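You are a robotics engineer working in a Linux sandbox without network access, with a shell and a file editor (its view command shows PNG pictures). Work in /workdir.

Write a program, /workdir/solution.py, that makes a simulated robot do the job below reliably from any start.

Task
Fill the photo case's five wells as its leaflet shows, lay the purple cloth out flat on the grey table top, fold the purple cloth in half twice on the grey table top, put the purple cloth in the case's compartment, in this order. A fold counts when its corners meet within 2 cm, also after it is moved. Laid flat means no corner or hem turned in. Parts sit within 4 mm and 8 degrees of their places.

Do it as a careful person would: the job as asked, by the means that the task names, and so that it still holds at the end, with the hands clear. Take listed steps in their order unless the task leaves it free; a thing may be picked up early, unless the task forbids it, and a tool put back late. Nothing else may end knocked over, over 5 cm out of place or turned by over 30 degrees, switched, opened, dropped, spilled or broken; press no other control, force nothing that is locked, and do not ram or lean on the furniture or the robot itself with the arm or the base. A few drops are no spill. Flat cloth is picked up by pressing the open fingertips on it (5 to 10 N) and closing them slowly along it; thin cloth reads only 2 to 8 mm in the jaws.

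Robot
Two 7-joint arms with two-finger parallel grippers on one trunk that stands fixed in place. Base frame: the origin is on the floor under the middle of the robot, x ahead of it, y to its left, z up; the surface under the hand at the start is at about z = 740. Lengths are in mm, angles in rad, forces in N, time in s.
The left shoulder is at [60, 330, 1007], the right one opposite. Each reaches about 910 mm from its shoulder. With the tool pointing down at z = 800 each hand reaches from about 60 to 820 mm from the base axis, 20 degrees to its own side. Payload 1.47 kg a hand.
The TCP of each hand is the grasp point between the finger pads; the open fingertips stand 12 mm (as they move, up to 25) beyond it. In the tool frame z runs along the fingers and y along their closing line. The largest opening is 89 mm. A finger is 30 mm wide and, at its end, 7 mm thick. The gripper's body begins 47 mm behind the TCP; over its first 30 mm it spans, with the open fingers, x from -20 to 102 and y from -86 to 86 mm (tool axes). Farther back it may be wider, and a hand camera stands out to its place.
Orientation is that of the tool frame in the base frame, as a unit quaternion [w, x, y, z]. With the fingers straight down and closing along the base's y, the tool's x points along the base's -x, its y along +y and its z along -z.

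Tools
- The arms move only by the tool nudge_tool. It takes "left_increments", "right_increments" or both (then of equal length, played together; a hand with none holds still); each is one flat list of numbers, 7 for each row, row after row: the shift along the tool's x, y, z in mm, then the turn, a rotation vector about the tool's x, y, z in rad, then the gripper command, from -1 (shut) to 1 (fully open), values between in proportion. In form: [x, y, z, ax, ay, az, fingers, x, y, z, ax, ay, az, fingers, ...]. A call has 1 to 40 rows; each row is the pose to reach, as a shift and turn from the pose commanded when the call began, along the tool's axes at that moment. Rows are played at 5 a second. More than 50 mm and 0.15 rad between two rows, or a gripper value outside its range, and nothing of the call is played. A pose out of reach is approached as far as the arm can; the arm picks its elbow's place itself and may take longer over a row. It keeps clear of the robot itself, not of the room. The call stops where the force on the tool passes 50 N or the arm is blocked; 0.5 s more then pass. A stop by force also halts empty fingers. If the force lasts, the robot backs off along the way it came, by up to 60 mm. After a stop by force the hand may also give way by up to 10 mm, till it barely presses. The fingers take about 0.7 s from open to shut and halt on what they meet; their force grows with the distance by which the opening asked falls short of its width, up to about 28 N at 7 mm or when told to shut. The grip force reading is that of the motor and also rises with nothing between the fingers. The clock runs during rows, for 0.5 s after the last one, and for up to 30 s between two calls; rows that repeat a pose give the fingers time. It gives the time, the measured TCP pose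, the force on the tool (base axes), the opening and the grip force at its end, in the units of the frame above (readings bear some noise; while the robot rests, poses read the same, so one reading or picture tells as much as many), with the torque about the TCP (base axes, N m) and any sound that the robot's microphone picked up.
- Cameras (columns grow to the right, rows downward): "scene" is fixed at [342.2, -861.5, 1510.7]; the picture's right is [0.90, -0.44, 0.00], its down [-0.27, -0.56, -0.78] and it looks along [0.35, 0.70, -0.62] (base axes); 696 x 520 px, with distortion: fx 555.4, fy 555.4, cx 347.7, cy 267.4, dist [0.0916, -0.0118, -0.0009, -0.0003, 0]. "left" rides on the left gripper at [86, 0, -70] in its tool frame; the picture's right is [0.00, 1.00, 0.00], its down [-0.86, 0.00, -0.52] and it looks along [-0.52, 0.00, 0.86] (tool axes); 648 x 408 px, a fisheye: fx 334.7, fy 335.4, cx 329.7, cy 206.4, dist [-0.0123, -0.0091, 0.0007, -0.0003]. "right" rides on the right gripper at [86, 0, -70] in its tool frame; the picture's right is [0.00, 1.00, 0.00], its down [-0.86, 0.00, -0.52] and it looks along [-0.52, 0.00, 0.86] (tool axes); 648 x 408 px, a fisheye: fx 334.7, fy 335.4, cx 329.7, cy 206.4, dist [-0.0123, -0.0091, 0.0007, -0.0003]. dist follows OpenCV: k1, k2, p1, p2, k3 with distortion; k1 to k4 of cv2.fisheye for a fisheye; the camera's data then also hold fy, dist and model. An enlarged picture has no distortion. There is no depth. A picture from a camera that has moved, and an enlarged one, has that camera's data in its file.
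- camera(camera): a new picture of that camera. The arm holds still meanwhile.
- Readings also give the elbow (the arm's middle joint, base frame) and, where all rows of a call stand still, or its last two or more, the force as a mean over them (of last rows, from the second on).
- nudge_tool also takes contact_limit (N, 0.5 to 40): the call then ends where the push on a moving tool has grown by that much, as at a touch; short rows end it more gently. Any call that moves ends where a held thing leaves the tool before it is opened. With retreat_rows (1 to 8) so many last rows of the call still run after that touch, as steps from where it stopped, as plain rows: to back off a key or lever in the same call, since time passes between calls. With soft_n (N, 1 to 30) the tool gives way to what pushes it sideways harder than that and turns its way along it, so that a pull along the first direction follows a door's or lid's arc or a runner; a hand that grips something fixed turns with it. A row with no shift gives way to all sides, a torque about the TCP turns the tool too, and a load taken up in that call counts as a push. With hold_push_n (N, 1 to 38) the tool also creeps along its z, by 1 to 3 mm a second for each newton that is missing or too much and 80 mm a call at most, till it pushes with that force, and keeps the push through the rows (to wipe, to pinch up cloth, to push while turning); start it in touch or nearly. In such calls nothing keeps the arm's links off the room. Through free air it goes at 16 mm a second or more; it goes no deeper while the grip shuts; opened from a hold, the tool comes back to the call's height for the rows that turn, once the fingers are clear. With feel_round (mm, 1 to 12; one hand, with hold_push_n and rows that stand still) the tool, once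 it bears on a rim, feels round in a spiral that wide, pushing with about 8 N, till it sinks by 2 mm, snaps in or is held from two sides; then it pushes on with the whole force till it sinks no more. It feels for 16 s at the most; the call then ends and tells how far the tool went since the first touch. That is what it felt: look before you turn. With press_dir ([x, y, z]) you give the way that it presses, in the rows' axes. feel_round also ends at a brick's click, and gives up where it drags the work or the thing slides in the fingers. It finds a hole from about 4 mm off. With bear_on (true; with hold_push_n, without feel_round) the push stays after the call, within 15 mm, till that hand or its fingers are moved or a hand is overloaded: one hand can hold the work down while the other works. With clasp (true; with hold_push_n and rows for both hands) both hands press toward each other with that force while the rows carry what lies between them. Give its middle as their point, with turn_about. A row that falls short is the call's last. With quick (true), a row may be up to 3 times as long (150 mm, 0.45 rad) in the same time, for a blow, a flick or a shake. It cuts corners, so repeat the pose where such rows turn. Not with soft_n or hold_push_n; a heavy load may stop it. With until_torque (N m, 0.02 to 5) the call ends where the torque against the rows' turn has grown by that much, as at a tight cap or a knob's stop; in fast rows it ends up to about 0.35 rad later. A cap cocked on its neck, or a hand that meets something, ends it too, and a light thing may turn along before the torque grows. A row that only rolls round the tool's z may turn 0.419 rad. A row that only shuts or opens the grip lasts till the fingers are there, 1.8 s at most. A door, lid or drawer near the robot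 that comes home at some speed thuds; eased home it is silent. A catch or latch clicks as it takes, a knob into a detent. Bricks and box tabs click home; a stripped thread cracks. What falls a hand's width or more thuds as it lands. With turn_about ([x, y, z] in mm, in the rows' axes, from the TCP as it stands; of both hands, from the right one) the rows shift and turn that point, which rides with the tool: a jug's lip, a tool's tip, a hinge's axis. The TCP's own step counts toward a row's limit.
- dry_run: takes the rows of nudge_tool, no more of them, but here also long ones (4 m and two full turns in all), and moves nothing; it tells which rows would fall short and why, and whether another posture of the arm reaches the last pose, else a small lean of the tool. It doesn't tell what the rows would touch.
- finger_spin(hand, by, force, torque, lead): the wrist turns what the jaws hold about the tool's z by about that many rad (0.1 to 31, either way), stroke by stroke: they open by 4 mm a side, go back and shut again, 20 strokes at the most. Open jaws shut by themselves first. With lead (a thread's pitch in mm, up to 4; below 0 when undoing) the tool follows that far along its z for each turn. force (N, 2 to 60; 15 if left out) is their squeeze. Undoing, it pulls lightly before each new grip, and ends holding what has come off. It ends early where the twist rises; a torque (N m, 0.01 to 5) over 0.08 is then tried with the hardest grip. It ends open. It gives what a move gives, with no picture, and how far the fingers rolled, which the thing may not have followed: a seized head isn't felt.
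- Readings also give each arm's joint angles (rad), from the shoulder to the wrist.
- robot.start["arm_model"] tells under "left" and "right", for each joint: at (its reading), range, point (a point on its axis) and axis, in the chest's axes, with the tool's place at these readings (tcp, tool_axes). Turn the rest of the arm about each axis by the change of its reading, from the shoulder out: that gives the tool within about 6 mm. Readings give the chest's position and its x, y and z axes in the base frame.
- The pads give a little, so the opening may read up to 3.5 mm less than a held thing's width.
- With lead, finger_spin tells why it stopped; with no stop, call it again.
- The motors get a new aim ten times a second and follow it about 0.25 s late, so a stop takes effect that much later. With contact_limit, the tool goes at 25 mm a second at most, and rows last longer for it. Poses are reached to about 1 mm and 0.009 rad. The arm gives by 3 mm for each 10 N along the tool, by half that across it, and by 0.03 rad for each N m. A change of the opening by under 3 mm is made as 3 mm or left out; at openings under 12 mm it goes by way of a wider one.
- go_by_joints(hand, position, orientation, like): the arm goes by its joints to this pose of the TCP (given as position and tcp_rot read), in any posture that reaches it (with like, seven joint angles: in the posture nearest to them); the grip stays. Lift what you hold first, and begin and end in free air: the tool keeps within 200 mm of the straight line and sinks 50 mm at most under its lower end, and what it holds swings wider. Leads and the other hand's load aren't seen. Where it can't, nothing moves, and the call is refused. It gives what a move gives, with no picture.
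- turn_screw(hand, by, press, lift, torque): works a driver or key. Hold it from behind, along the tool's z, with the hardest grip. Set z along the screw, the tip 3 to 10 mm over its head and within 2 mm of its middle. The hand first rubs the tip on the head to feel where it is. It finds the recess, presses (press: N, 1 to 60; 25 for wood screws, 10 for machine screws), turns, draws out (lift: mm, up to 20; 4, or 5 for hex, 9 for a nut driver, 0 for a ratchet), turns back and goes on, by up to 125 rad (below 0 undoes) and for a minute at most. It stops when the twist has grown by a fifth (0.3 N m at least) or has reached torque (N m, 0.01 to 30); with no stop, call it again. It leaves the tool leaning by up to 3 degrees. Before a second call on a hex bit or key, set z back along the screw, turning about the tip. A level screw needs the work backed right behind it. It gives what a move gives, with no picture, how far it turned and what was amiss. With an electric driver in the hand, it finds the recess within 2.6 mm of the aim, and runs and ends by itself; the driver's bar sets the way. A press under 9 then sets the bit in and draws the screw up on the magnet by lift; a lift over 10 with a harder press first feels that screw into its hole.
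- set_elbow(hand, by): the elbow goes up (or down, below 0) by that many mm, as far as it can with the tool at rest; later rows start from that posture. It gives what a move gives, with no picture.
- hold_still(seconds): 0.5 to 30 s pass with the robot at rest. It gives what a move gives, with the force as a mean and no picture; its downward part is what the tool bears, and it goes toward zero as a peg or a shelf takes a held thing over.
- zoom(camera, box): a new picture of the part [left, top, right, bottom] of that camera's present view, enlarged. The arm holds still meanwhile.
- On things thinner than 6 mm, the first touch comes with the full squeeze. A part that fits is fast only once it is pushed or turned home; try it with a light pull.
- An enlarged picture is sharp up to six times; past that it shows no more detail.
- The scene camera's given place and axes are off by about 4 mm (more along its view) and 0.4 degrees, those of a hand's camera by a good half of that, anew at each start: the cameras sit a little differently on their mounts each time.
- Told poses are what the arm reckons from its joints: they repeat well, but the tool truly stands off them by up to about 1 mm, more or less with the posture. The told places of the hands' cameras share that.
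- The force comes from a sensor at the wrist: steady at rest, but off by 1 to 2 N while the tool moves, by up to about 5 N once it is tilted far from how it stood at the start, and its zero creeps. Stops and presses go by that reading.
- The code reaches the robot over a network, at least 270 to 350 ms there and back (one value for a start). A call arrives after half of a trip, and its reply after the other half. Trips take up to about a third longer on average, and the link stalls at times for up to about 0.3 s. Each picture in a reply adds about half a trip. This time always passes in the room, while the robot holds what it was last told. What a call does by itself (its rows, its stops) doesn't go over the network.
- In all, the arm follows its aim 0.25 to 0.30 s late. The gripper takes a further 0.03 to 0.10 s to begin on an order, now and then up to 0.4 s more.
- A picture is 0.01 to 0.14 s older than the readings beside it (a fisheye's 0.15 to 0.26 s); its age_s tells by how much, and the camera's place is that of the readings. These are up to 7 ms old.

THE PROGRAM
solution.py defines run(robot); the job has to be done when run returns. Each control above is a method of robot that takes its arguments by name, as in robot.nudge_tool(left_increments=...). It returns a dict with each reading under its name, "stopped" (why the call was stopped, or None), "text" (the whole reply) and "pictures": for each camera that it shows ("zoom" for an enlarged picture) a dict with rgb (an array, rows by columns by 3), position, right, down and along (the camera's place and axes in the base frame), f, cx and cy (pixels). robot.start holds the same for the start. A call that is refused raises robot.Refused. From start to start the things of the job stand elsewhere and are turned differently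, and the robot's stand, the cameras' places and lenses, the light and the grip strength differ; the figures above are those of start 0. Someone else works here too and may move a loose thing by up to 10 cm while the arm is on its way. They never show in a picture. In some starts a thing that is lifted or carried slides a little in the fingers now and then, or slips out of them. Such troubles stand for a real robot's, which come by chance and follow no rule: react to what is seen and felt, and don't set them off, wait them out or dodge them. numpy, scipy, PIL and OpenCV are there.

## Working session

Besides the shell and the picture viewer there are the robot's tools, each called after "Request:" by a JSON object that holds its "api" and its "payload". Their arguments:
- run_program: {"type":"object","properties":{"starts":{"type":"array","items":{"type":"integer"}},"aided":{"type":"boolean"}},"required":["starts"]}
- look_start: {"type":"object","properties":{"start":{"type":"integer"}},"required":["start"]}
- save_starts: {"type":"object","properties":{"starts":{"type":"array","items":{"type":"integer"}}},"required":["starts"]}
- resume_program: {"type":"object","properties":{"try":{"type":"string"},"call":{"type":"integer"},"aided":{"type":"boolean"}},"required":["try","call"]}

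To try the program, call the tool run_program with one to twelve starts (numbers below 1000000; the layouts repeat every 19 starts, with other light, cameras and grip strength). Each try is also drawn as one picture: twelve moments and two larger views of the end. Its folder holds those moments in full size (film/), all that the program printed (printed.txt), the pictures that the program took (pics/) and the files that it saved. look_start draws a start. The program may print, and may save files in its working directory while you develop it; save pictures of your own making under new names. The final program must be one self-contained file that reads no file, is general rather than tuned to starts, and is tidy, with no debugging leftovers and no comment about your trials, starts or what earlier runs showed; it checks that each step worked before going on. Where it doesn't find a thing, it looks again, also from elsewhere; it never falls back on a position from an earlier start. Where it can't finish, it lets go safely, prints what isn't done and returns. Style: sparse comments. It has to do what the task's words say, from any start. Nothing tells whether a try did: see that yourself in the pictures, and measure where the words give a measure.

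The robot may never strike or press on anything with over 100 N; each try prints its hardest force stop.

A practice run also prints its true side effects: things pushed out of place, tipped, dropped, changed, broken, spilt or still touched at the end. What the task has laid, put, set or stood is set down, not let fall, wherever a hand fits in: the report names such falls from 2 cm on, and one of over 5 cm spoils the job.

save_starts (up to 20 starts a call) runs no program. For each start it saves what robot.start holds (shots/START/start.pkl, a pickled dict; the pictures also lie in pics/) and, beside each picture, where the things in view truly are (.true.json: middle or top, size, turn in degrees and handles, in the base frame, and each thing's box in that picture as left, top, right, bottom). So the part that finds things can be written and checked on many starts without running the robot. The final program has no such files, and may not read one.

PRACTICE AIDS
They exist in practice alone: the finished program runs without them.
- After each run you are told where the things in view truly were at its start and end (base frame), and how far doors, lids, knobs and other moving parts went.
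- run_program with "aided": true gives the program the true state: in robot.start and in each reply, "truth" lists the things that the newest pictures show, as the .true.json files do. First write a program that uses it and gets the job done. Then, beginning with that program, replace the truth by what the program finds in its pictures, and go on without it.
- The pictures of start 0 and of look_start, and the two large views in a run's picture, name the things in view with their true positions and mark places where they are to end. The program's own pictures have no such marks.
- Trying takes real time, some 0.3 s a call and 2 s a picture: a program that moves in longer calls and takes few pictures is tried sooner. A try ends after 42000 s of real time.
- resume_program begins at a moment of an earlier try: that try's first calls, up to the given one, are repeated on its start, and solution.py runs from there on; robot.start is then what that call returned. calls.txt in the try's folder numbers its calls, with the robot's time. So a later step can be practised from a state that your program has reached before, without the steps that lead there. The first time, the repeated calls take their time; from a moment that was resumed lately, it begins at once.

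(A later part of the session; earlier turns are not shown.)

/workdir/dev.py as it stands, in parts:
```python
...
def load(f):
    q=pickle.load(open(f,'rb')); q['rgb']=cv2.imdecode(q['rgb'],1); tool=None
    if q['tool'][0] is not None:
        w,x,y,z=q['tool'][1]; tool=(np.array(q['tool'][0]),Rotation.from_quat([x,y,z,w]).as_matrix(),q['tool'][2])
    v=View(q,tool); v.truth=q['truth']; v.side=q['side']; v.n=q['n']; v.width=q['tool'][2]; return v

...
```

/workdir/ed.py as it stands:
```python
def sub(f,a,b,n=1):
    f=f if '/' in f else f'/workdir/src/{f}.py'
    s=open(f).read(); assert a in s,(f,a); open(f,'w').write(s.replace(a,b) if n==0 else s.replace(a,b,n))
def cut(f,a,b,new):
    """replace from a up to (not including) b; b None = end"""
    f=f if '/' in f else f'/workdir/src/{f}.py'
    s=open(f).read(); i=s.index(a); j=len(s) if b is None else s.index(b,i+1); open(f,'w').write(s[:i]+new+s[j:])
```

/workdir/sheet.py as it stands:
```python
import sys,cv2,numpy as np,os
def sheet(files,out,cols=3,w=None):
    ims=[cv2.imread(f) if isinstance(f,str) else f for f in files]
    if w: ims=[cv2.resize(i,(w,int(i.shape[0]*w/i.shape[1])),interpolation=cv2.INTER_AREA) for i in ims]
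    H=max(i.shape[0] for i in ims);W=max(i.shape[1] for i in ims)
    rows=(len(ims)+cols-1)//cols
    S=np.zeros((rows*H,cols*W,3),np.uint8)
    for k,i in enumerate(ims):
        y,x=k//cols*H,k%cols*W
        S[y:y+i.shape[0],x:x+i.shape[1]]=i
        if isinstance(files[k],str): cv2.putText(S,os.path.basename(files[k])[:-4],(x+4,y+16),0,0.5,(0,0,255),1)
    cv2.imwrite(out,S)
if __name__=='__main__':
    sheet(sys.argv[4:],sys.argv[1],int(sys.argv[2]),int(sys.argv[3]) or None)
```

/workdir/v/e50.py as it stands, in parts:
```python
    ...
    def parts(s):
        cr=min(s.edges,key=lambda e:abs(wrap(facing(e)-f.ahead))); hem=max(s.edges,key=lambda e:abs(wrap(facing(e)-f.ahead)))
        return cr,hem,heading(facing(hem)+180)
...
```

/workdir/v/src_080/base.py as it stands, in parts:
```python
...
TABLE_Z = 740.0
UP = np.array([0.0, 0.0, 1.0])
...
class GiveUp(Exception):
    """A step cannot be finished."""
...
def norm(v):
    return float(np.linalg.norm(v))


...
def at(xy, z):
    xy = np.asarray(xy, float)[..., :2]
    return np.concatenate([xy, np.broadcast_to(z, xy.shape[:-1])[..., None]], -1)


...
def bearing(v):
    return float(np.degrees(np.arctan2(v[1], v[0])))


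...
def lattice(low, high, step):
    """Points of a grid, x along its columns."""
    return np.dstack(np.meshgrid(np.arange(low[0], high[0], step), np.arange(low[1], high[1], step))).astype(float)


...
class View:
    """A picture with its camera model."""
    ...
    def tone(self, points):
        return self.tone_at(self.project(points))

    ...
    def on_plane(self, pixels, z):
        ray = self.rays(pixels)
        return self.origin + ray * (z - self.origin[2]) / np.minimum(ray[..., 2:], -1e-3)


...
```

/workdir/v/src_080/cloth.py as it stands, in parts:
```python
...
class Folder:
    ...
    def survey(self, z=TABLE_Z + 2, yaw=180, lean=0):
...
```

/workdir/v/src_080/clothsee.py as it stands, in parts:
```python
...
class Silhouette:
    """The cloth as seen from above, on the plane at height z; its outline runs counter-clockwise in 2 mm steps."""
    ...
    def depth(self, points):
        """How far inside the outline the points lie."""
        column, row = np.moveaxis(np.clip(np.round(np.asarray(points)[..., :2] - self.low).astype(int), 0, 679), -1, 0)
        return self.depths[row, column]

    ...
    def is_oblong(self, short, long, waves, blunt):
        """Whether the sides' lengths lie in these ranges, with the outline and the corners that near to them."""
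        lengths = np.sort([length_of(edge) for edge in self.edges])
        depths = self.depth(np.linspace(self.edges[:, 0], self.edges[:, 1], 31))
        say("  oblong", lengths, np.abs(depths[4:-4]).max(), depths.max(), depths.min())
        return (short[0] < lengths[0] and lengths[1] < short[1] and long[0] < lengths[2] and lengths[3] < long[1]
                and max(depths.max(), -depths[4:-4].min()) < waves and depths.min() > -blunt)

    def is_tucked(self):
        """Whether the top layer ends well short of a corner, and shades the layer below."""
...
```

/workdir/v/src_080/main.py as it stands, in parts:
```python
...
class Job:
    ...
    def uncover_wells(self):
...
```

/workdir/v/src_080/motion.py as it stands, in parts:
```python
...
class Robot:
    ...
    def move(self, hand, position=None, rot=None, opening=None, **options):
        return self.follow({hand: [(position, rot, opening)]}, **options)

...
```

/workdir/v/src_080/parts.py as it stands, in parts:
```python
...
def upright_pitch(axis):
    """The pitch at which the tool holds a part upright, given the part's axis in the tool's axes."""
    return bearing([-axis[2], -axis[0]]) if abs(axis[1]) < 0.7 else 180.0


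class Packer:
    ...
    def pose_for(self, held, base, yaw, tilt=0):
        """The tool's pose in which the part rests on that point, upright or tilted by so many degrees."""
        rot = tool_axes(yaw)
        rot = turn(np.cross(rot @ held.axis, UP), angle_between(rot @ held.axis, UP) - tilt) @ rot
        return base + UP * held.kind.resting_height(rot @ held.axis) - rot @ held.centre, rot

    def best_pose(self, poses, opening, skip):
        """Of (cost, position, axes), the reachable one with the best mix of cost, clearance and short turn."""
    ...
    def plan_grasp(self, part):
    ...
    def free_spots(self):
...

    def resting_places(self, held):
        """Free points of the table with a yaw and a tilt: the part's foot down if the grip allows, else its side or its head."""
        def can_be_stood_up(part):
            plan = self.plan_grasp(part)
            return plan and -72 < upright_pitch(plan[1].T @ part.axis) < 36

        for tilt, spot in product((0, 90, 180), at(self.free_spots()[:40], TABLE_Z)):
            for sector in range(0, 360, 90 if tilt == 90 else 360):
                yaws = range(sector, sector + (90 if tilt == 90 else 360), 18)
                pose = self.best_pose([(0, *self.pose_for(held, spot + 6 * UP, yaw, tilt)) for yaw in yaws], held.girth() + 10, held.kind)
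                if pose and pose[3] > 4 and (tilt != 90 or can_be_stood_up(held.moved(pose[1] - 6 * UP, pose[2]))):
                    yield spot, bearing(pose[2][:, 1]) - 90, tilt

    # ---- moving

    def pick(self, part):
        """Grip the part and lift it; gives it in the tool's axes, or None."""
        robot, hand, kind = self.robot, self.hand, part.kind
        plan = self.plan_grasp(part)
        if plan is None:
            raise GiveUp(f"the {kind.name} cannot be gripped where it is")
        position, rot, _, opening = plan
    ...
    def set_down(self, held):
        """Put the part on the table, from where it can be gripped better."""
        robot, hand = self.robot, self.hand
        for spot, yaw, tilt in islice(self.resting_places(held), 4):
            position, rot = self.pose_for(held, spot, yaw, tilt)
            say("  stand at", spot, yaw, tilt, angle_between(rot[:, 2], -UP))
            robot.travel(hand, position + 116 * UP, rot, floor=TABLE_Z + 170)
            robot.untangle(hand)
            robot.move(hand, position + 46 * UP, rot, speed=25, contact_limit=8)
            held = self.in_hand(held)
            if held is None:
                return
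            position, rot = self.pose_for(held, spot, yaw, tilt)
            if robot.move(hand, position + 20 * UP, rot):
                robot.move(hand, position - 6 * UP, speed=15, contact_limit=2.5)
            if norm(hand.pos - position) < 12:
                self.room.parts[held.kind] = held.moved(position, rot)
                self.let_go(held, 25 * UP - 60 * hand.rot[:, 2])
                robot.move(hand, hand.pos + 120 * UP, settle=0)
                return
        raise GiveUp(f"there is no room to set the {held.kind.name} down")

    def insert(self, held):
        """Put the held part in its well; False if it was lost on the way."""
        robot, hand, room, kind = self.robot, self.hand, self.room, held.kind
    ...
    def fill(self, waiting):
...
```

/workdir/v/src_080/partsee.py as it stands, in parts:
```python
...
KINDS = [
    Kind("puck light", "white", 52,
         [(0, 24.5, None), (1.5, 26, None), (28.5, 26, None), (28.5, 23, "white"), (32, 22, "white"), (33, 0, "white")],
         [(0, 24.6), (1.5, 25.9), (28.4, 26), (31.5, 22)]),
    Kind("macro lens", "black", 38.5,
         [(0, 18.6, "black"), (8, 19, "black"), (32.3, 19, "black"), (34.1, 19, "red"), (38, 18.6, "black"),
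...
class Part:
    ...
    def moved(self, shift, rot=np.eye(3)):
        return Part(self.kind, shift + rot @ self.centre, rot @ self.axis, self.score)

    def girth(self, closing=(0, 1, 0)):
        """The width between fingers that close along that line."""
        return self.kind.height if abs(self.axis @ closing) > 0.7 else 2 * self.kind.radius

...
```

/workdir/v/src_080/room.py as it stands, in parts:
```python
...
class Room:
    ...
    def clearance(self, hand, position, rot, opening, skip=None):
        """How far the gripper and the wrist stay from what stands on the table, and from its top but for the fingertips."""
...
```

```bash
cd /workdir; ./py -c "
from sheet import sheet
sheet(['runs/080_start255/pics/%d_zoom.png'%n for n in (607,627,787,803,823,575)],'v/a.png',3,600)
" || ./py /dev/stdin <<'E'
from sheet import sheet
sheet(['runs/080_start255/pics/%d_zoom.png'%n for n in (607,627,787,803,823,575)],'v/a.png',3,600)
E
cat py; cat v/ears.py; sed -n 1,40p dev.py
```

```text
#!/bin/bash
cd /workdir; PYTHONPATH=/workdir:$PYTHONPATH exec python3 "$@"
import glob,re,ast
import numpy as np
for f in sorted(glob.glob('runs/0[6-7]*_start*/log.txt')):
    if int(f[5:8])!=79: continue
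    L=open(f).read().split('\n'); seq=[]; ph=''
    for i,l in enumerate(L):
        if l.startswith('PHASE'):
            ph=l
            if l.strip()=='PHASE fold the cloth': seq.append('F')
        if l.startswith('  SWEEP') and l.endswith('True'): seq.append('SW'+l.split()[-2][:4])
        if l.startswith('  SWEEP') and l.endswith('False') and 8<float(l.split()[-2])<32: seq.append('unreach'+l.split()[-2][:4])
        if l.startswith('  neat'): w=l.split(); seq.append('>'+w[1][0]+w[2])
        if l.startswith('survey') and i+2<len(L) and L[i+1].startswith('   true') and ('flat' in ph or 'again' == ph.split()[-1] and 'fold' not in ph):
            share=float(l.split('] ')[1].split()[0]); t=L[i+1]; C=np.array(ast.literal_eval(t[8:t.index(']]')+2]),float)
            if share<92: seq.append('.'); continue
            r=np.linalg.norm(C[:,:2]-np.array(ast.literal_eval(l[7:l.index(']')+1])),axis=1)
            s=''.join(f"{'T' if z>746 else 'U'}{k}:{240-d:.0f}" for k,(d,z) in enumerate(zip(r,C[:,2])) if d<222)
            s='['+s+']'
            if not seq or seq[-1]!=s: seq.append(s)
    print(f[5:-8],' '.join(seq))
"""helpers for experiments"""
import sys,time,pickle,os,json
for _f in open('/workdir/src/ORDER').read().split(): exec(compile(open(f'/workdir/src/{_f}.py').read(),_f+'.py','exec'))
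class Spy:
    """logs calls; keeps the truth if there is one"""
    def __init__(s,api):
        Spy.me=s; s._a=api; s.start=dict(api.start); s.Refused=api.Refused; s.n=0; s.truth={}; s.pics=[]; s.state=s.start
        s.no=int(os.getcwd().split('start')[-1]); s0=f'/workdir/v/start{s.no}.pkl'
        if s.start.get('t')==0: pickle.dump(s.start,open(s0,'wb'))
        else:
            s0=pickle.load(open(s0,'rb')); s.start['arm_model']=s0['arm_model']; s.start['pictures']=s0['pictures']
        s.log=open('log.txt','w',buffering=1); s._t(s.start); s.t0=time.time()
        if 'left_position' not in s.start: s.start.update({k:v for k,v in s.hold_still(seconds=0.5).items() if k!='pictures'})
    def _t(s,r):
        for t in r.get('truth') or []: s.truth[t['name']]=t
    def say(s,*a): print(*a,file=s.log)
    def __getattr__(s,name):
        def call(**kw):
            if time.time()-s.t0>getattr(Spy,'cap',9e9): Spy.cap=9e9; raise GiveUp('CAP')
            t=time.time(); r=getattr(s._a,name)(**kw); s.n+=1; s._t(r)
            opts={k:(len(v)//7 if k.endswith('increments') else np.round(v).tolist() if k=='box' else v) for k,v in kw.items()}
            line=f"[{s.n}] {name} {opts} real={time.time()-t:.1f}/{time.time()-s.t0:.0f}".replace('_increments','').replace("'",'').replace('nudge_tool ','')
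            if 'left_position' in r:
                s.state=r
                line+=f" t={r['t']}"
                for h in ('left','right'):
                    if h+'_increments' in kw or kw.get('hand')==h: line+=f" {h[0].upper()}{r[h+'_position']} F{r[h+'_ft_force']} w{r[h+'_width']} q{np.round(r[h+'_joint angles'],1).tolist()}".replace(', ',',')
                extra=[l for l in r['text'].split('\n') if not l.startswith(('left_','right_','t:','chest','left joints','right joints'))]
                if extra: line+=' !! '+str(extra)[:170]
            elif name=='dry_run': line+=r['text']
            for c,p in r.get('pictures',{}).items():
                side=kw.get('camera'); q=dict(p); q['rgb']=cv2.imencode('.png',p['rgb'])[1]
                q.update(n=s.n,side=side,truth=dict(s.truth),tool=[s.state.get(f'{side}_{k}') for k in ('position','tcp_rot','width')])
                os.makedirs('pk',exist_ok=True); pickle.dump(q,open(f'pk/{s.n:03d}.pkl','wb'))
            s.say(line)
            return r
        return call
    def cloth(s):
        t=s.truth.get('purple cloth')
        if t: s.say('   true',np.int32(t['own_corners']).tolist(),t['lies_open'],t['top_z'],'d',[round(norm(np.subtract(t['own_corners'][i],t['own_corners'][j]))) for i,j in ((0,1),(1,2),(2,3),(3,0),(0,2),(1,3))]); return np.array(t['own_corners'])
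```

View /workdir/v/a.png

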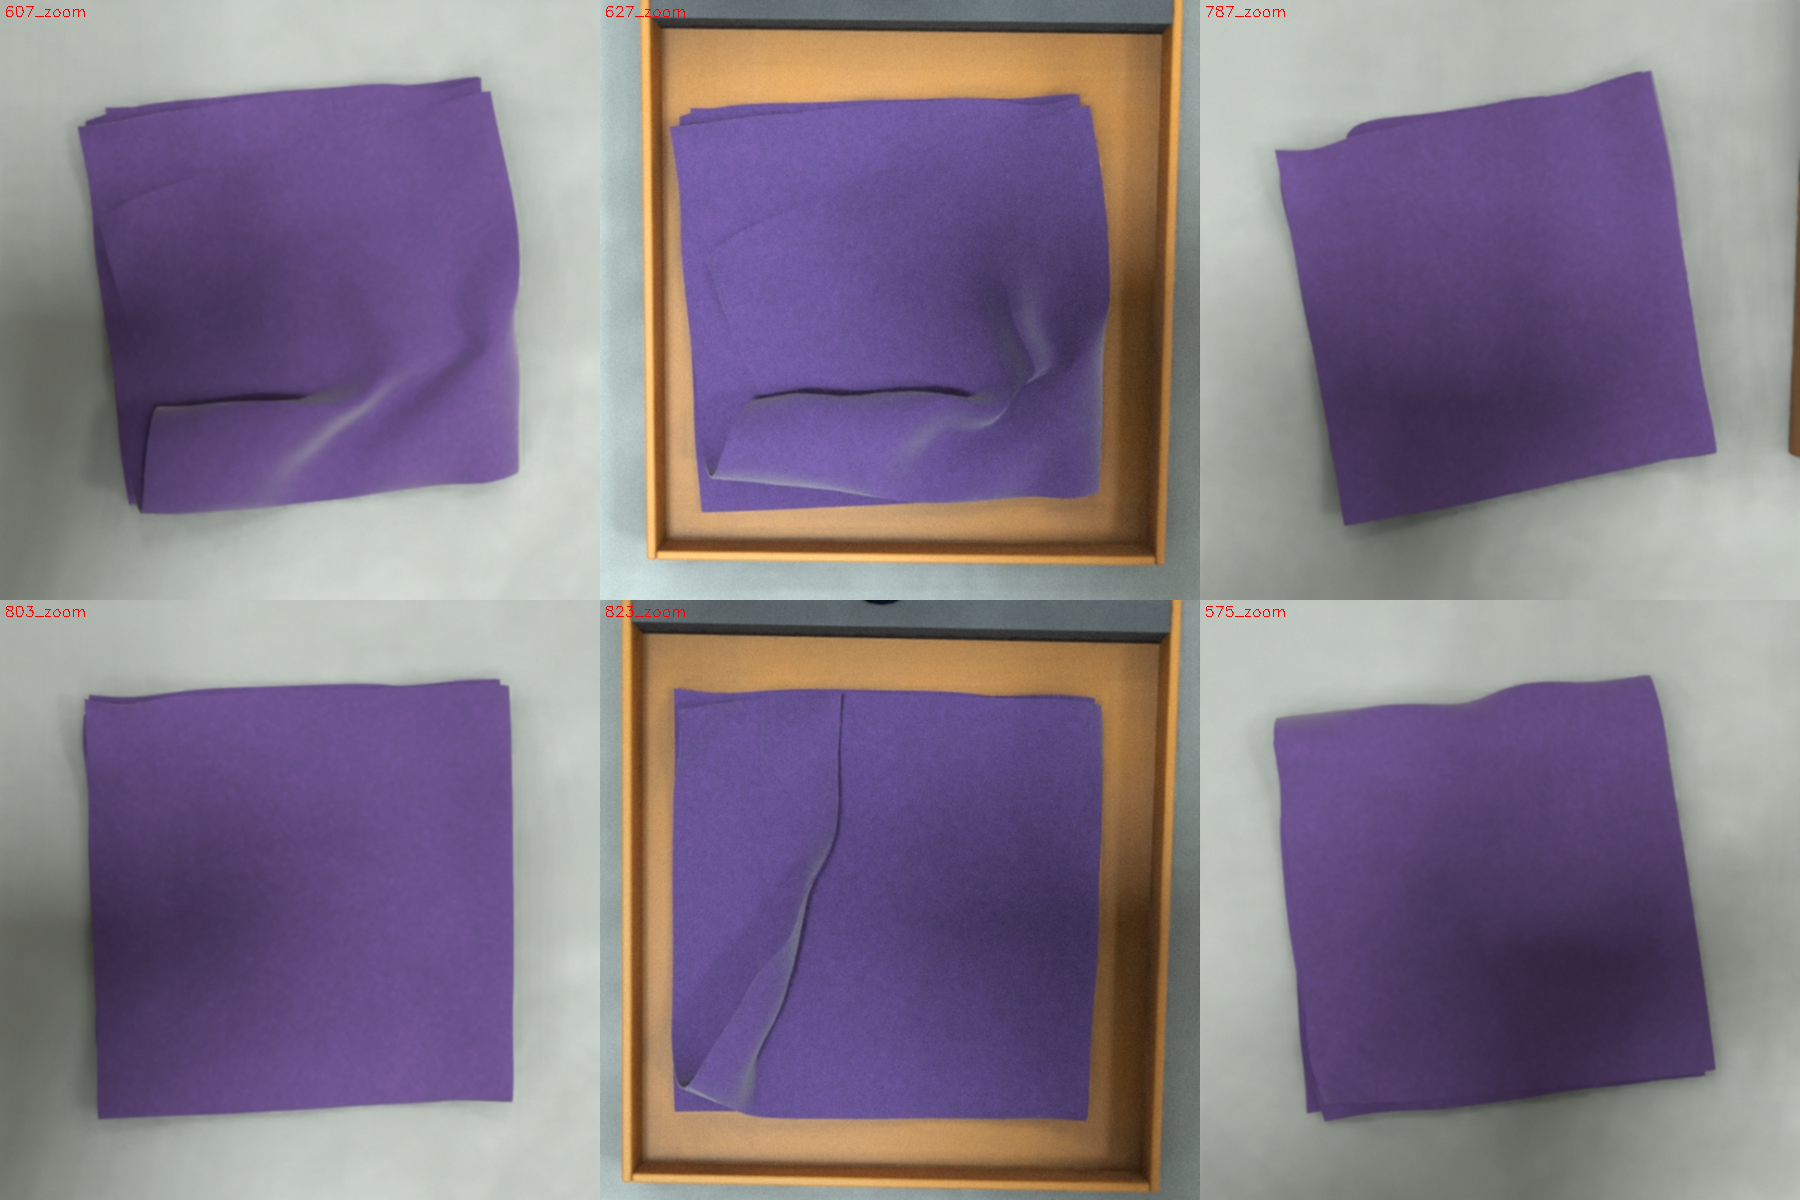

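```bash
cd /workdir
cat > v/e81.py <<'E'

def _work(self):
    self.room.survey()
    self.uncover_wells()
    self.packer.fill(KINDS)
    raise GiveUp('experiment over')
Job.work=_work
E
python3 build.py dev v/e81.py; sed -n 60,206p src/partsee.py
```

```text
2533 lines
         [(1.2, 10.9), (45.8, 7.7), (61.2, 7.45)]),
]
PUCK = KINDS[0]


class Part:
    def __init__(self, kind, centre, axis, score=0.0):
        self.kind, self.centre, self.axis, self.score = kind, np.array(centre, float), unit(axis), score
        self.foot = self.centre - self.axis * kind.height / 2
        self.tilt = angle_between(axis, UP)

    def moved(self, shift, rot=np.eye(3)):
        return Part(self.kind, shift + rot @ self.centre, rot @ self.axis, self.score)

    def girth(self, closing=(0, 1, 0)):
        """The width between fingers that close along that line."""
        return self.kind.height if abs(self.axis @ closing) > 0.7 else 2 * self.kind.radius

    def distance(self, points):
        offset = points - self.centre
        along = offset @ self.axis
        side = np.linalg.norm(offset - along[..., None] * self.axis, axis=-1) - self.kind.radius
        along = np.abs(along) - self.kind.height / 2
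        return np.hypot(np.maximum(side, 0), np.maximum(along, 0)) + np.minimum(np.maximum(side, along), 0)

    def frame(self, eye):
        side = unit(np.cross(self.axis, eye - self.centre))
        return np.array([np.cross(side, self.axis), side, self.axis])

    def credit(self, views):
        """The score if the kind's telling colour shows where this pose puts it, less if that side is hidden, else nil."""
        kind, around, shown, facing, whole = self.kind, heading(np.arange(0, 360, 15)), 0.0, 0.0, 0.0
        for view, (start, end, colour) in product(views, zip(kind.profile, kind.profile[1:], kind.colours)):
            if colour == kind.badge:
                frame, (height, radius), (rise, flare) = self.frame(view.origin), (start + end) / 2, end - start
                points = self.foot + at(radius * around, height) @ frame
                weights = radius * np.maximum(dot(at(rise * around, -flare) @ frame, unit(view.origin - points)), 0)
                shown += weights @ likeness(view.tone(points), colour)
                facing, whole = facing + weights.sum(), whole + radius * norm(end - start) * len(around)
        return self.score - 0.2 if facing < 0.01 * whole else self.score * (shown > 0.2 * facing)

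    def visible_edges(self, eye, sunk):
        """Points and outward directions on the rims and flanks that show, in `frame` from the foot."""
        eye, kind, points, outward = self.frame(eye) @ (eye - self.foot), self.kind, [], []
        for height, radius in kind.rims:
            rim, out = ring(UP * height, radius, int(2.5 * radius) + 6)
            points.append(rim)
            outward.append(np.cross(np.cross(UP, out), eye - rim))
        for (low, radius), (high, other) in zip(kind.profile, kind.profile[1:]):
            for sense in (-1, 1) if high - low > 4.5 and abs(radius - other) < 0.5 else ():
                out = at(heading(sense * np.degrees(np.arccos(min(radius / eye[0], 1)))), 0)
                heights = np.arange(low + 2, high - 1, 2)
                points.append(radius * out + np.outer(heights, UP))
                outward.append(np.tile(out, (len(heights), 1)))
        points, outward = np.vstack(points), unit(np.vstack(outward))
        sight = points[:, None] + unit(eye - points)[:, None] * np.arange(1, 70, 1.0)[:, None]
        girth = np.interp(sight[..., 2], kind.profile[1:-1, 0], kind.profile[1:-1, 1], left=0, right=0)
        shown = ~(np.hypot(sight[..., 0], sight[..., 1]) < girth - 0.9).any(1) & (points[:, 2] >= sunk)
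        return points[shown], outward[shown]


TOPPLED = [at(heading(yaw) * np.sin(np.radians(tilt)), np.cos(np.radians(tilt)))
           for tilt, step in ((30, 45), (50, 30), (68, 15), (90, 15), (110, 30), (140, 45), (180, 360)) for yaw in range(0, 360, step)]


def match_part(view, kind, guess, reach, ground, axes):
    """The pose within `reach` of the guess whose colours best match the picture."""
    sight, span = unit(view.origin - guess), 2 * int(reach / 2) + 52
    plane = np.array([unit(np.cross(view.axes[:, 1], -sight)), unit(np.cross(-sight, np.cross(view.axes[:, 1], -sight)))])
    patch = guess + lattice((-span, -span), (span + 1, span + 1), 2) @ plane
    tone = view.tone(patch)
    fields = {colour: np.float32(likeness(tone, colour)) for colour in kind.stencil(0)}
    best = Part(kind, guess, UP, -1.0)
    for axis in axes:
        along, score = unit(plane @ axis + 1e-6), -0.1 * (axis[2] < 0.99)
        for colour, (spots, weights) in kind.stencil(5 * round(angle_between(axis, sight) / 5)).items():
            kernel = np.zeros((53, 53), np.float32)
            np.add.at(kernel, tuple(np.round(spots @ [along, left_of(along)] / 2).astype(int).T[::-1] + 26), weights)
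            score = score + cv2.matchTemplate(fields[colour], kernel, cv2.TM_CCORR)
        row, column = np.unravel_index(score.argmax(), score.shape)
        if score[row, column] > best.score:
            centre = view.on_plane(view.project(patch[row + 26, column + 26]), ground + kind.resting_height(axis))
            best = Part(kind, centre, axis, float(score[row, column]))
    return best


def spot_parts(view, earlier, kinds, allowed, ground):
    """Likely places of those kinds in a wide picture. A toppled puck is bare metal, so it is also sought where an earlier picture differs."""
    grid = lattice(*FIELD, 3)
    free, found = allowed(grid), []

    def blobs(field, radius):
        strength = free * (cv2.GaussianBlur(field, (0, 0), radius / 6) - cv2.GaussianBlur(field, (0, 0), radius / 2.5))
        peaks = (strength == ndimage.maximum_filter(strength, 15)) & (strength > 0.08)
        return grid[peaks][np.argsort(-strength[peaks])]

    tone = view.tone(at(grid, TABLE_Z + 30))
    for kind in kinds:
        for xy in blobs(np.float32(likeness(tone, kind.key_colour) * np.isfinite(tone[..., 0])), kind.radius)[:8]:
            found.append(match_part(view, kind, at(xy, TABLE_Z + 30), 24, ground(xy), [UP] + TOPPLED))
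    if earlier and PUCK in kinds:
        change = np.nan_to_num(any_step(view.tone(at(grid, TABLE_Z + 18)) - earlier.tone(at(grid, TABLE_Z + 18))))
        found += [Part(PUCK, at(xy, TABLE_Z + 18), UP, 0.55) for xy in blobs(np.float32(ramp(change, 0.05, 0.2)), PUCK.radius)[:3]]
    return [part for part in found if part.score > 0.12]


def refine_part(views, part, reaches=(6, 4, 2.5, 1.5, 1), slack=(20, 20, 20, 10, 10), sunk=0.0):
    """The part fitted to the edges in the pictures; its score is the share of its edges that was seen."""
    for reach in reaches:
        tilts = part.frame(part.centre + [1.0, 0.37, 0.21])[:2]
        edges = {view: (*part.visible_edges(view.origin, sunk), part.frame(view.origin)) for view in views}

        def swing(values):
            return Rotation.from_rotvec(np.radians(values[3:]) @ tilts).as_matrix()

        def outline(values, view):
            points, outward, frame = edges[view]
            return part.centre + values[:3] + (points - UP * part.kind.height / 2) @ frame @ swing(values).T, outward @ frame

        values, seen = fit_edges(views, outline, np.zeros(5), (reach,), any_step, slack)
        part = Part(part.kind, part.centre + values[:3], swing(values) @ part.axis, seen)
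    return part


def locate_part(views, kind, guess, reach, ground):
    """The best fit near the guess: upright, toppled as its colours suggest, or else any way up in those places."""
    def fits():
        places = []
        for axes, view in product(([UP], TOPPLED), views):
            match = match_part(view, kind, guess, reach, ground, axes)
            if match.score > 0.1:
                fit = refine_part(views, match)
                if fit.score > 0.22 and all(norm(fit.centre - place) > 5 for place in places):
                    places.append(fit.centre)
                yield fit
        for axis in [UP, -UP] + TOPPLED[::2]:
            for place in places or [at(guess, ground + kind.resting_height(axis))]:
                yield refine_part(views, Part(kind, place, axis))

    best = Part(kind, guess, UP)
    for fit in fits():
        fit.score = fit.credit(views)
        if fit.score > best.score + 0.06 * (best.tilt < 12 < fit.tilt):
            best = fit
        if best.score > 0.72:
            break
    return best
```

Request:
{"api": "run_program", "payload": {"starts": [258], "aided": true}}

```text
start 258: the program ran to its end; ended at 401 s after 194 calls; force stops 0; side effects: none; picture: runs/081_start258/film.png
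truly, at the start (base frame, mm): orange photo case middle [492.0, -174.0, 753.0], turned -68.0 degrees; puck light middle [579.0, -443.0, 765.0], turned -8.0 degrees; macro lens middle [327.0, -437.0, 768.0], turned -85.0 degrees; ball head middle [391.0, -431.0, 777.0], turned -85.0 degrees; putty pot middle [503.0, -420.0, 767.0], turned -85.0 degrees; lens spray middle [449.0, -354.0, 751.0], turned -175.0 degrees; purple cloth middle [435.0, 158.0, 758.0], its own corners [[469.0, 264.0, 741.0], [489.0, 133.0, 741.0], [365.0, 131.0, 757.0], [344.0, 148.0, 741.0]], 25% lying open; grey table top top [649.0, -60.0, 740.0], turned 90.0 degrees; case's compartment top [544.0, -153.0, 745.0], turned -68.0 degrees; narrow plywood board middle [459.0, -425.0, 744.0], turned -85.0 degrees
truly, at the end (base frame, mm): orange photo case middle [492.0, -174.0, 753.0], turned -68.0 degrees; puck light middle [366.0, -153.0, 768.0], turned 52.0 degrees; macro lens middle [369.0, -224.0, 771.0], turned -70.0 degrees; ball head middle [426.0, -209.0, 780.0], turned -22.0 degrees; putty pot middle [394.0, -289.0, 770.0], turned -54.0 degrees; lens spray middle [654.0, 106.0, 751.0], turned 90.0 degrees; purple cloth middle [435.0, 158.0, 757.0], its own corners [[469.0, 264.0, 741.0], [489.0, 133.0, 741.0], [352.0, 137.0, 746.0], [344.0, 148.0, 741.0]], 26% lying open; grey table top top [649.0, -60.0, 740.0], turned 90.0 degrees; case's compartment top [544.0, -152.0, 745.0], turned -68.0 degrees; narrow plywood board middle [459.0, -425.0, 744.0], turned -85.0 degrees; cross coupler middle [595.0, -585.0, 753.0], turned -45.0 degrees; teal gear motor middle [595.0, -686.0, 758.0], turned -90.0 degrees
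Stopped: there is no room to set the lens spray down. Not done: fill the wells, lay the cloth flat, fold the cloth, fold the cloth again, put the cloth in the compartment.
```

```bash
cd /workdir; grep -n "inspect lens spray" runs/081_start258/log.txt | head; awk '/inspect lens spray/{f=1} f' runs/081_start258/log.txt | cut -c1-330 | head -110
```

```text
220:  inspect lens spray [448.9, -354.6, 749.9] 87.2 74.4 [449.0, -354.0, 751.0]
  inspect lens spray [448.9, -354.6, 749.9] 87.2 74.4 [449.0, -354.0, 751.0]
  grasp [448.6, -351.5, 766.0] -85.1 11.0 9.0 40.0
[158] {right: 13} real=3.3/321 t=310.1 R[447.9,-352.1,823.4] F[0.0,0.3,0.4] w39.5 q[0.5,-0.0,-0.5,2.5,-0.3,0.6,-1.4]
[159] {right: 13, contact_limit: 5} real=2.4/323 t=313.6 R[449.0,-351.1,766.7] F[0.4,0.4,3.0] w39.5 q[0.5,0.2,-0.5,2.6,-0.3,0.4,-1.4]
[160] zoom {camera: right, box: [203.0, 153.0, 454.0, 397.0]} real=1.2/325
  at grip [0.9, 0.7, 0.7] 81.0
[161] {right: 5} real=2.8/327 t=316.7 R[449.1,-351.0,767.6] F[-1.3,0.0,6.1] w21.7 q[0.5,0.2,-0.5,2.6,-0.3,0.4,-1.4]
[162] {right: 4} real=2.0/329 t=318.4 R[448.4,-351.0,854.3] F[0.0,0.2,0.0] w21.7 q[0.5,-0.1,-0.4,2.5,-0.4,0.7,-1.4]
  stand at [345.0, -35.0, 740.0] 18.0 0 76.1
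[163] {right: 21} real=6.2/336 t=323.6 R[361.1,-29.8,891.0] F[0.1,-0.3,0.0] w21.7 q[0.6,1.1,0.1,1.0,0.4,2.4,-2.8]
[164] {right: 15, contact_limit: 8} real=4.3/340 t=327.4 R[362.1,-29.5,821.7] F[0.1,-0.2,0.1] w21.7 q[0.6,1.2,0.1,0.9,0.3,2.3,-2.8]
[165] zoom {camera: right, box: [205.0, 152.0, 455.0, 395.0]} real=1.2/341
  held [1.3, 1.0, -0.6] 7.3 94.1
[166] {right: 2} real=2.0/343 t=329.6 R[361.5,-31.0,791.8] F[-0.1,-0.1,-0.1] w21.7 q[0.5,1.5,0.1,0.5,0.4,2.5,-2.7]
[167] {right: 10, contact_limit: 2.5} real=2.1/345 t=331.3 R[361.7,-31.0,784.8] F[0.1,-0.2,0.4] w21.7 q[0.5,1.6,0.2,0.4,0.3,2.5,-2.7] !! ["stopped in row 4 (right hand): the force on the tool changed by as much as was asked; the commanded pose now lies on the row's line, as far along as the tool got"]
  stand at [345.0, -10.0, 740.0] 0.0 0 83.3
[168] {right: 8} real=3.0/348 t=333.9 R[362.5,-10.7,887.6] F[0.3,-0.3,-0.2] w21.7 q[0.4,1.1,0.1,1.1,0.6,2.3,-2.5]
[169] {right: 15, contact_limit: 8} real=4.1/352 t=337.8 R[362.9,-10.9,818.5] F[0.2,-0.2,0.0] w21.7 q[0.4,1.2,0.1,1.1,0.6,2.2,-2.6]
[170] zoom {camera: right, box: [206.0, 149.0, 458.0, 395.0]} real=1.4/354
  held [0.2, -0.1, -0.3] 0.4 90.5
[171] {right: 2} real=1.7/356 t=339.8 R[362.3,-10.3,791.3] F[0.2,-0.4,-0.2] w21.7 q[0.4,1.3,0.1,1.0,0.5,2.2,-2.6]
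[172] {right: 10, contact_limit: 2.5} real=1.9/357 t=341.5 R[362.7,-10.4,783.9] F[1.1,-0.5,2.7] w21.7 q[0.4,1.3,0.1,1.0,0.5,2.2,-2.6] !! ["stopped in row 4 (right hand): the force on the tool changed by as much as was asked; the commanded pose now lies on the row's line, as far along as the tool got"]
  stand at [370.0, -35.0, 740.0] -252.0 0 83.0
[173] {right: 24} real=5.4/363 t=345.6 R[362.1,-14.6,909.5] F[0.0,-0.4,0.2] w21.7 q[0.5,1.4,0.6,0.4,0.1,2.7,-1.0] !! ['right hand out of reach, approached as far as the arm can: row 14 (row 14: the arm is stretched; short by 2.0 mm and 0.087 rad)']
  TRAVEL FAILED
[174] {right: 12} real=4.3/367 t=349.2 R[368.4,-429.7,1032.6] F[0.3,0.0,0.0] w21.7 q[-0.4,-0.5,0.0,2.3,0.0,1.3,-2.1]
[175] {right: 22} real=7.4/376 t=355.9 R[368.1,-51.6,921.2] F[-0.3,-0.1,0.0] w21.7 q[0.9,0.7,0.4,1.7,-0.9,2.1,2.5]
[176] {right: 5} real=2.2/378 t=357.9 R[365.5,-18.8,887.5] F[-0.4,0.1,-0.1] w21.7 q[1.0,0.9,0.3,1.4,-0.9,2.2,2.7]
[177] {right: 15, contact_limit: 8} real=3.9/382 t=361.7 R[365.3,-18.3,817.8] F[-0.3,0.1,0.0] w21.7 q[1.0,1.0,0.3,1.4,-0.9,2.1,2.8]
[178] zoom {camera: right, box: [205.0, 149.0, 459.0, 396.0]} real=1.3/383
  held [0.0, -1.6, 0.1] 0.2 94.6
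[179] {right: 2} real=2.9/386 t=363.6 R[364.6,-19.3,791.9] F[-0.5,-0.1,0.1] w21.7 q[1.0,1.1,0.3,1.4,-0.9,2.1,2.8]
[180] {right: 10, contact_limit: 2.5} real=5.9/392 t=365.4 R[364.3,-18.1,784.4] F[-0.3,-0.2,1.7] w21.7 q[1.0,1.1,0.3,1.3,-0.9,2.1,2.8] !! ["stopped in row 4 (right hand): the force on the tool changed by as much as was asked; the commanded pose now lies on the row's line, as far along as the tool got"]
  stand at [445.0, -10.0, 740.0] -198.0 0 83.1
[181] {right: 12} real=6.1/398 t=368.7 R[428.4,-5.5,887.6] F[-0.1,0.4,-0.1] w21.7 q[0.9,0.4,0.4,2.3,-1.6,1.6,2.7]
[182] {right: 15, contact_limit: 8} real=4.4/402 t=372.6 R[428.1,-4.4,817.7] F[-0.2,0.2,-0.1] w21.7 q[0.9,0.6,0.3,2.2,-1.7,1.6,2.8]
[183] zoom {camera: right, box: [202.0, 148.0, 455.0, 395.0]} real=1.2/404
  held [0.4, -0.1, 0.4] 0.0 96.9
[184] {right: 2} real=1.5/405 t=374.4 R[427.7,-5.6,790.7] F[-0.2,0.3,0.1] w21.7 q[0.9,0.7,0.3,2.2,-1.7,1.6,2.8]
[185] {right: 10, contact_limit: 2.5} real=1.9/407 t=376.2 R[428.1,-5.1,784.5] F[0.1,0.4,0.6] w21.7 q[0.9,0.7,0.3,2.1,-1.7,1.6,2.8] !! ["stopped in row 4 (right hand): the force on the tool changed by as much as was asked; the commanded pose now lies on the row's line, as far along as the tool got"]
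STOPPED there is no room to set the lens spray down
[186] {left: 2} real=2.1/409 t=377.8 L[370.0,430.7,1032.6] F[-0.4,-0.6,-0.2] w50.2 q[0.1,-0.6,-0.3,2.3,-0.2,1.3,-1.6]
[187] {right: 8, left: 8} real=2.9/412 t=380.4 L[370.4,429.8,1032.4] F[-0.4,-0.7,-0.3] w50.2 q[0.1,-0.6,-0.3,2.3,-0.2,1.3,-1.9] R[427.8,-5.5,940.4] F[-0.2,0.3,-0.1] w21.7 q[0.9,0.3,0.4,2.3,-1.6,1.5,2.6]
  way 18.6 [('r', [452.0, -13.0], -198)] -18 -> [665.0, 105.0] 0 [[-58, -58, -58, -58, -32]]
[188] {right: 29} real=9.6/424 t=389.0 R[607.4,104.3,801.0] F[0.0,0.2,-0.2] w21.7 q[0.7,0.8,0.2,1.7,-1.8,0.7,2.2]
  w [21.7]
   true [[469, 264, 741], [489, 133, 741], [352, 137, 746], [344, 148, 741]] 0.26 804.0 d [133, 137, 14, 171, 173, 146]
[189] {right: 11, contact_limit: 6} real=4.0/428 t=392.4 R[651.8,105.3,781.5] F[-0.6,-0.6,2.7] w21.7 q[0.4,1.0,0.4,1.3,-1.1,0.7,1.4]
[190] {right: 2} real=1.5/429 t=394.1 R[651.5,104.9,780.1] F[0.2,-0.1,0.1] w43.7 q[0.4,1.0,0.4,1.3,-1.1,0.7,1.4]
[191] {right: 4} real=1.2/430 t=395.8 R[637.9,105.6,846.9] F[0.3,0.0,0.1] w43.7 q[0.4,0.8,0.5,1.4,-1.1,0.8,1.4]
[192] camera {camera: right} real=0.9/431
[193] {left: 15, right: 15} real=2.8/434 t=400.4 L[369.7,430.7,1032.0] F[-0.2,-0.3,-0.2] w50.2 q[0.2,-0.6,-0.4,2.3,-0.2,1.4,-2.2] R[366.8,-428.7,1031.5] F[0.3,0.1,0.2] w43.7 q[-0.4,-0.5,0.1,2.4,0.0,1.3,0.3]
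END 0 400.4
```

```bash
cd /workdir; cat > v/p94.py <<'E'
from ed import *
cut('src/parts.py','    def resting_places(self, held):','    # ---- moving','''    def resting_place(self, held, failed):
        """A free point of the table with a yaw and a tilt: the part's foot down if the grip allows, else its side or its head."""
        def can_be_stood_up(part):
            plan = self.plan_grasp(part)
            return plan and -72 < upright_pitch(plan[1].T @ part.axis) < 36

        for tilt, spot in product((0, 9, 90, 180), at(self.free_spots()[:40], TABLE_Z)):
            fresh = [norm(spot - place) > 45 for place, slant in failed if slant == tilt]
            for sector in range(0, 360, 90 if tilt == 90 else 360) if all(fresh) and len(fresh) < 3 else ():
                yaws = range(sector, sector + (90 if tilt == 90 else 360), 18)
                pose = self.best_pose([(0, *self.pose_for(held, spot + 6 * UP, yaw, tilt)) for yaw in yaws], held.girth() + 10, held.kind)
                if pose and pose[3] > 4 and (tilt != 90 or can_be_stood_up(held.moved(pose[1] - 6 * UP, pose[2]))):
                    return spot, bearing(pose[2][:, 1]) - 90, tilt
        raise GiveUp(f"there is no room to set the {held.kind.name} down")

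''')
sub('src/parts.py','''        robot, hand = self.robot, self.hand
        for spot, yaw, tilt in islice(self.resting_places(held), 4):
''','''        robot, hand, failed = self.robot, self.hand, []
        while True:
            spot, yaw, tilt = self.resting_place(held, failed)
''')
sub('src/parts.py','''            if robot.move(hand, position + 20 * UP, rot):
''','''            if self.room.clearance(hand, position + 6 * UP, rot, held.girth() + 10, held.kind) > 0 and robot.move(hand, position + 20 * UP, rot):
''')
sub('src/parts.py','''                return
        raise GiveUp(f"there is no room to set the {held.kind.name} down")

    def insert''','''                return
            failed.append((spot, tilt))

    def insert''')
E
cat ed.py; ./py v/p94.py; grep -n "islice" src/*.py; grep -n -A22 "def gripper_points" src/base.py; grep -n -B2 -A45 "^class View" src/base.py
```

```text
def sub(f,a,b,n=1):
    f=f if '/' in f else f'/workdir/src/{f}.py'
    s=open(f).read(); assert a in s,(f,a); open(f,'w').write(s.replace(a,b) if n==0 else s.replace(a,b,n))
def cut(f,a,b,new):
    """replace from a up to (not including) b; b None = end"""
    f=f if '/' in f else f'/workdir/src/{f}.py'
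    s=open(f).read(); i=s.index(a); j=len(s) if b is None else s.index(b,i+1); open(f,'w').write(s[:i]+new+s[j:])
src/base.py:3:from itertools import cycle, islice, permutations, product
src/clothplan.py:126:                choices = [list(islice(self.leans(hand, *aim, 10 if aim[2] else 30 if before else grasp.opening, before, pitch, grasp.pitch_play), breadth))
112:def gripper_points(opening):
113-    return np.vstack([skin(finger_blocks(opening), 11), skin(GRIPPER_BODY, 24)])
114-
115-
116-class Prism:
117-    """The convex hull of some points on the table, up to a height."""
118-
119-    def __init__(self, points, top):
120-        self.sides, self.top = ConvexHull(points).equations, top
121-
122-    def gap(self, points):
123-        return (np.asarray(points, float)[..., :2] @ self.sides[:, :2].T + self.sides[:, 2]).max(-1)
124-
125-    def distance(self, points):
126-        side, above = self.gap(points), points[..., 2] - self.top
127-        return np.hypot(np.maximum(side, 0), np.maximum(above, 0)) + np.minimum(np.maximum(side, above), 0)
128-
129-
130-class Box(Prism):
131-    """An upright box standing on the table; `yaw` is the heading of its length."""
132-
133-    def __init__(self, centre, yaw, length, width, top=TABLE_Z):
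134-        self.centre, self.yaw, self.top = np.array(centre[:2], float), yaw, top
157-# ---------------------------------------------------------------- cameras
158-
159:class View:
160-    """A picture with its camera model."""
161-
162-    def __init__(self, picture, tool=None, mount=None, cast=(0, 0, 0)):
163-        self.rgb = np.ascontiguousarray(picture["rgb"], np.uint8)
164-        self.size = np.array(self.rgb.shape[1::-1])
165-        self.cast = cast
166-        self.told_origin = np.array(picture["position"], float)
167-        axes = np.array([picture["right"], picture["down"], picture["along"]], float).T
168-        u, _, vt = np.linalg.svd(axes)
169-        self.told_axes = u @ vt
170-        self.focal = np.array([picture["f"], picture.get("fy", picture["f"])], float)
171-        self.centre = np.array([picture["cx"], picture["cy"]], float)
172-        self.model = picture.get("model")
173-        self.dist = np.array(picture.get("dist", np.zeros(5)), float)
174-        self.tool = tool
175-        self.remount(mount)
176-
177-    def remount(self, mount):
178-        self.origin, self.axes = self.told_origin, self.told_axes
179-        if mount is not None and self.tool is not None:
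180-            tool_rot = self.tool[1]
181-            self.origin = self.told_origin + tool_rot @ mount[:3]
182-            self.axes = Rotation.from_rotvec(tool_rot @ mount[3:] / 1000).as_matrix() @ self.told_axes
183-
184-    @cached_property
185-    def raw_tone(self):
186-        red, green, blue = cv2.split(np.log((cv2.GaussianBlur(self.rgb.astype(np.float32), (0, 0), 0.8) + 8) / 160))
187-        tone = cv2.merge([red - green, green - blue, (red + green + blue) / 3])
188-        for block in [*finger_blocks(self.tool[2]), GRIPPER_BODY[0]] if self.tool else []:
189-            points = self.tool[0] + skin([block + [[-1], [1]]], 15) @ self.tool[1].T
190-            hull = cv2.convexHull(np.int32(np.clip(self.project(points), -9999, 9999)))
191-            cv2.fillConvexPoly(tone, hull, (np.nan,) * 3)
192-        return tone
193-
194-    def tone_at(self, pixels):
195-        """Logs of red over green, green over blue and brightness; NaN outside the picture and on the gripper."""
196-        flat = np.asarray(pixels, np.float32).reshape(-1, 2)
197-        rows = np.zeros((len(flat) // 1024 + 1, 1024, 2), np.float32)
198-        rows.reshape(-1, 2)[:len(flat)] = np.clip(flat, -9, 9999)
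199-        tone = cv2.remap(self.raw_tone, rows, None, cv2.INTER_LINEAR, borderValue=(np.nan,) * 3)
200-        return tone.reshape(-1, 3)[:len(flat)].reshape(np.shape(pixels)[:-1] + (3,)) - np.float32(self.cast)
201-
202-    def tone(self, points):
203-        return self.tone_at(self.project(points))
204-
```

```bash
cd /workdir; cat > v/ridge.py <<'E'
import glob,json,pickle
from dev import *
say=lambda *a:None
import dev; dev.say=say
out=[]
for d in sorted(glob.glob('runs/06[4-9]_start*')+glob.glob('runs/07*_start*')+glob.glob('runs/080_start*')):
    fs=sorted(glob.glob(d+'/pics/*_zoom.png'),key=lambda f:int(f.split('/')[-1].split('_')[0]))
    mine=[]
    for f in fs:
        j=json.load(open(f[:-4]+'.json'))
        if j['position'][2]<1150 or j['along'][2]>-0.95: continue
        j['rgb']=cv2.imread(f)[...,::-1]
        v=View(j)
        mid=v.on_plane(v.size/2,TABLE_Z+12)[:2]
        if norm(v.on_plane(v.size*[0,0.5],TABLE_Z+12)[:2]-mid)>260: continue
        s=Silhouette(v,mid,TABLE_Z+12)
        if s.share<0.18 or s.share>0.56: continue
        kind='P' if s.is_oblong((145,190),(145,196),12,24) else 'S' if s.is_oblong((150, 184), (315, 362), 15, 24) else None
        if not kind: continue
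        grid=lattice(s.centre-190,s.centre+190,0.5)
        b=np.nan_to_num(v.tone(at(grid,s.z))[...,2]); dep=s.depth(grid)
        mine.append(dict(f=f,kind=kind,b=np.float16(b),dep=np.int8(np.clip(dep,-100,100)),neat=s.is_oblong((160,183),(160,183),7,10.5),tuck=s.is_tucked(),last=False))
    if mine: mine[-1]['last']=True
    out+=mine; print(d,len(mine),flush=True)
pickle.dump(out,open('v/ridge.pkl','wb'))
E
time ./py v/ridge.py | tail -3; ls -la v/ridge.pkl; df -h /workdir | tail -1
```

```text
runs/080_start258 0
runs/080_start259 7
runs/080_start266 4
-rw-r--r-- 1 agent agent 778288829 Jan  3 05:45 v/ridge.pkl
/dev/vda        252G   19G   63G  24% /
real	2m19.120s
user	2m7.549s
sys	0m9.429s
```

```bash
cd /workdir; cat > v/ridge2.py <<'E'
import pickle,numpy as np,cv2
from scipy import ndimage
from sheet import sheet
D=pickle.load(open('v/ridge.pkl','rb'))
R=[]
for d in D:
    b=np.float32(d['b']); 
    g=ndimage.gaussian_gradient_magnitude(b,1.6)*2   # per mm
    ins=d['dep']>15
    r=dict(f=d['f'],kind=d['kind'],neat=d['neat'],tuck=d['tuck'],last=d['last'],med=float(np.median(g[ins])),a=[float((g[ins]>t).sum()/4) for t in (0.02,0.03,0.045,0.06)])
    R.append(r)
pickle.dump(R,open('v/ridge2.pkl','wb'))
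for k in 'PS':
    Q=[r for r in R if r['kind']==k]; print(k,len(Q))
    for i in range(4): print(np.percentile([r['a'][i] for r in Q],[50,70,80,90,95,98,100]))
    print('med',np.percentile([r['med'] for r in Q],[0,50,90,100]))
Q=sorted([r for r in R if r['kind']=='P'],key=lambda r:-r['a'][1])[:48]
ims=[]
for r in Q:
    im=cv2.resize(cv2.imread(r['f']),(240,240),interpolation=cv2.INTER_AREA)
    cv2.putText(im,r['f'][5:].replace('_start',' ').replace('/pics/',' ')[:-9]+(' N' if r['neat'] else '')+(' T' if r['tuck'] else '')+(' L' if r['last'] else ''),(2,14),0,0.5,(0,0,255),1)
    cv2.putText(im,' '.join(str(round(a)) for a in r['a']),(2,232),0,0.5,(0,0,255),1); ims.append(im)
sheet(ims,'v/a.png',8)
E
time ./py v/ridge2.py
```

```text
P 257
[ 555.25  906.3  1102.2  1636.5  2037.3  2615.59 3656.25]
[   8.75   24.05   45.35   98.2   158.55  399.29 1234.75]
[0.000e+00 0.000e+00 0.000e+00 5.000e-01 1.950e+00 1.285e+01 8.070e+02]
[  0.   0.   0.   0.   0.   0. 623.]
med [0.00562606 0.00865268 0.01034268 0.0126456 ]
S 192
[ 647.75  1325.425 1969.25  2703.825 3472.575 4126.185 6087.5  ]
[   6.25     53.      109.6     222.1     391.3375  687.945  1618.75  ]
[  0.       0.       0.       2.975   12.5375  90.875  860.75  ]
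[  0.      0.      0.      0.      0.     38.195 460.   ]
med [0.00586378 0.00761672 0.00947701 0.01130742]
real	0m12.012s
user	0m10.950s
sys	0m0.962s
```

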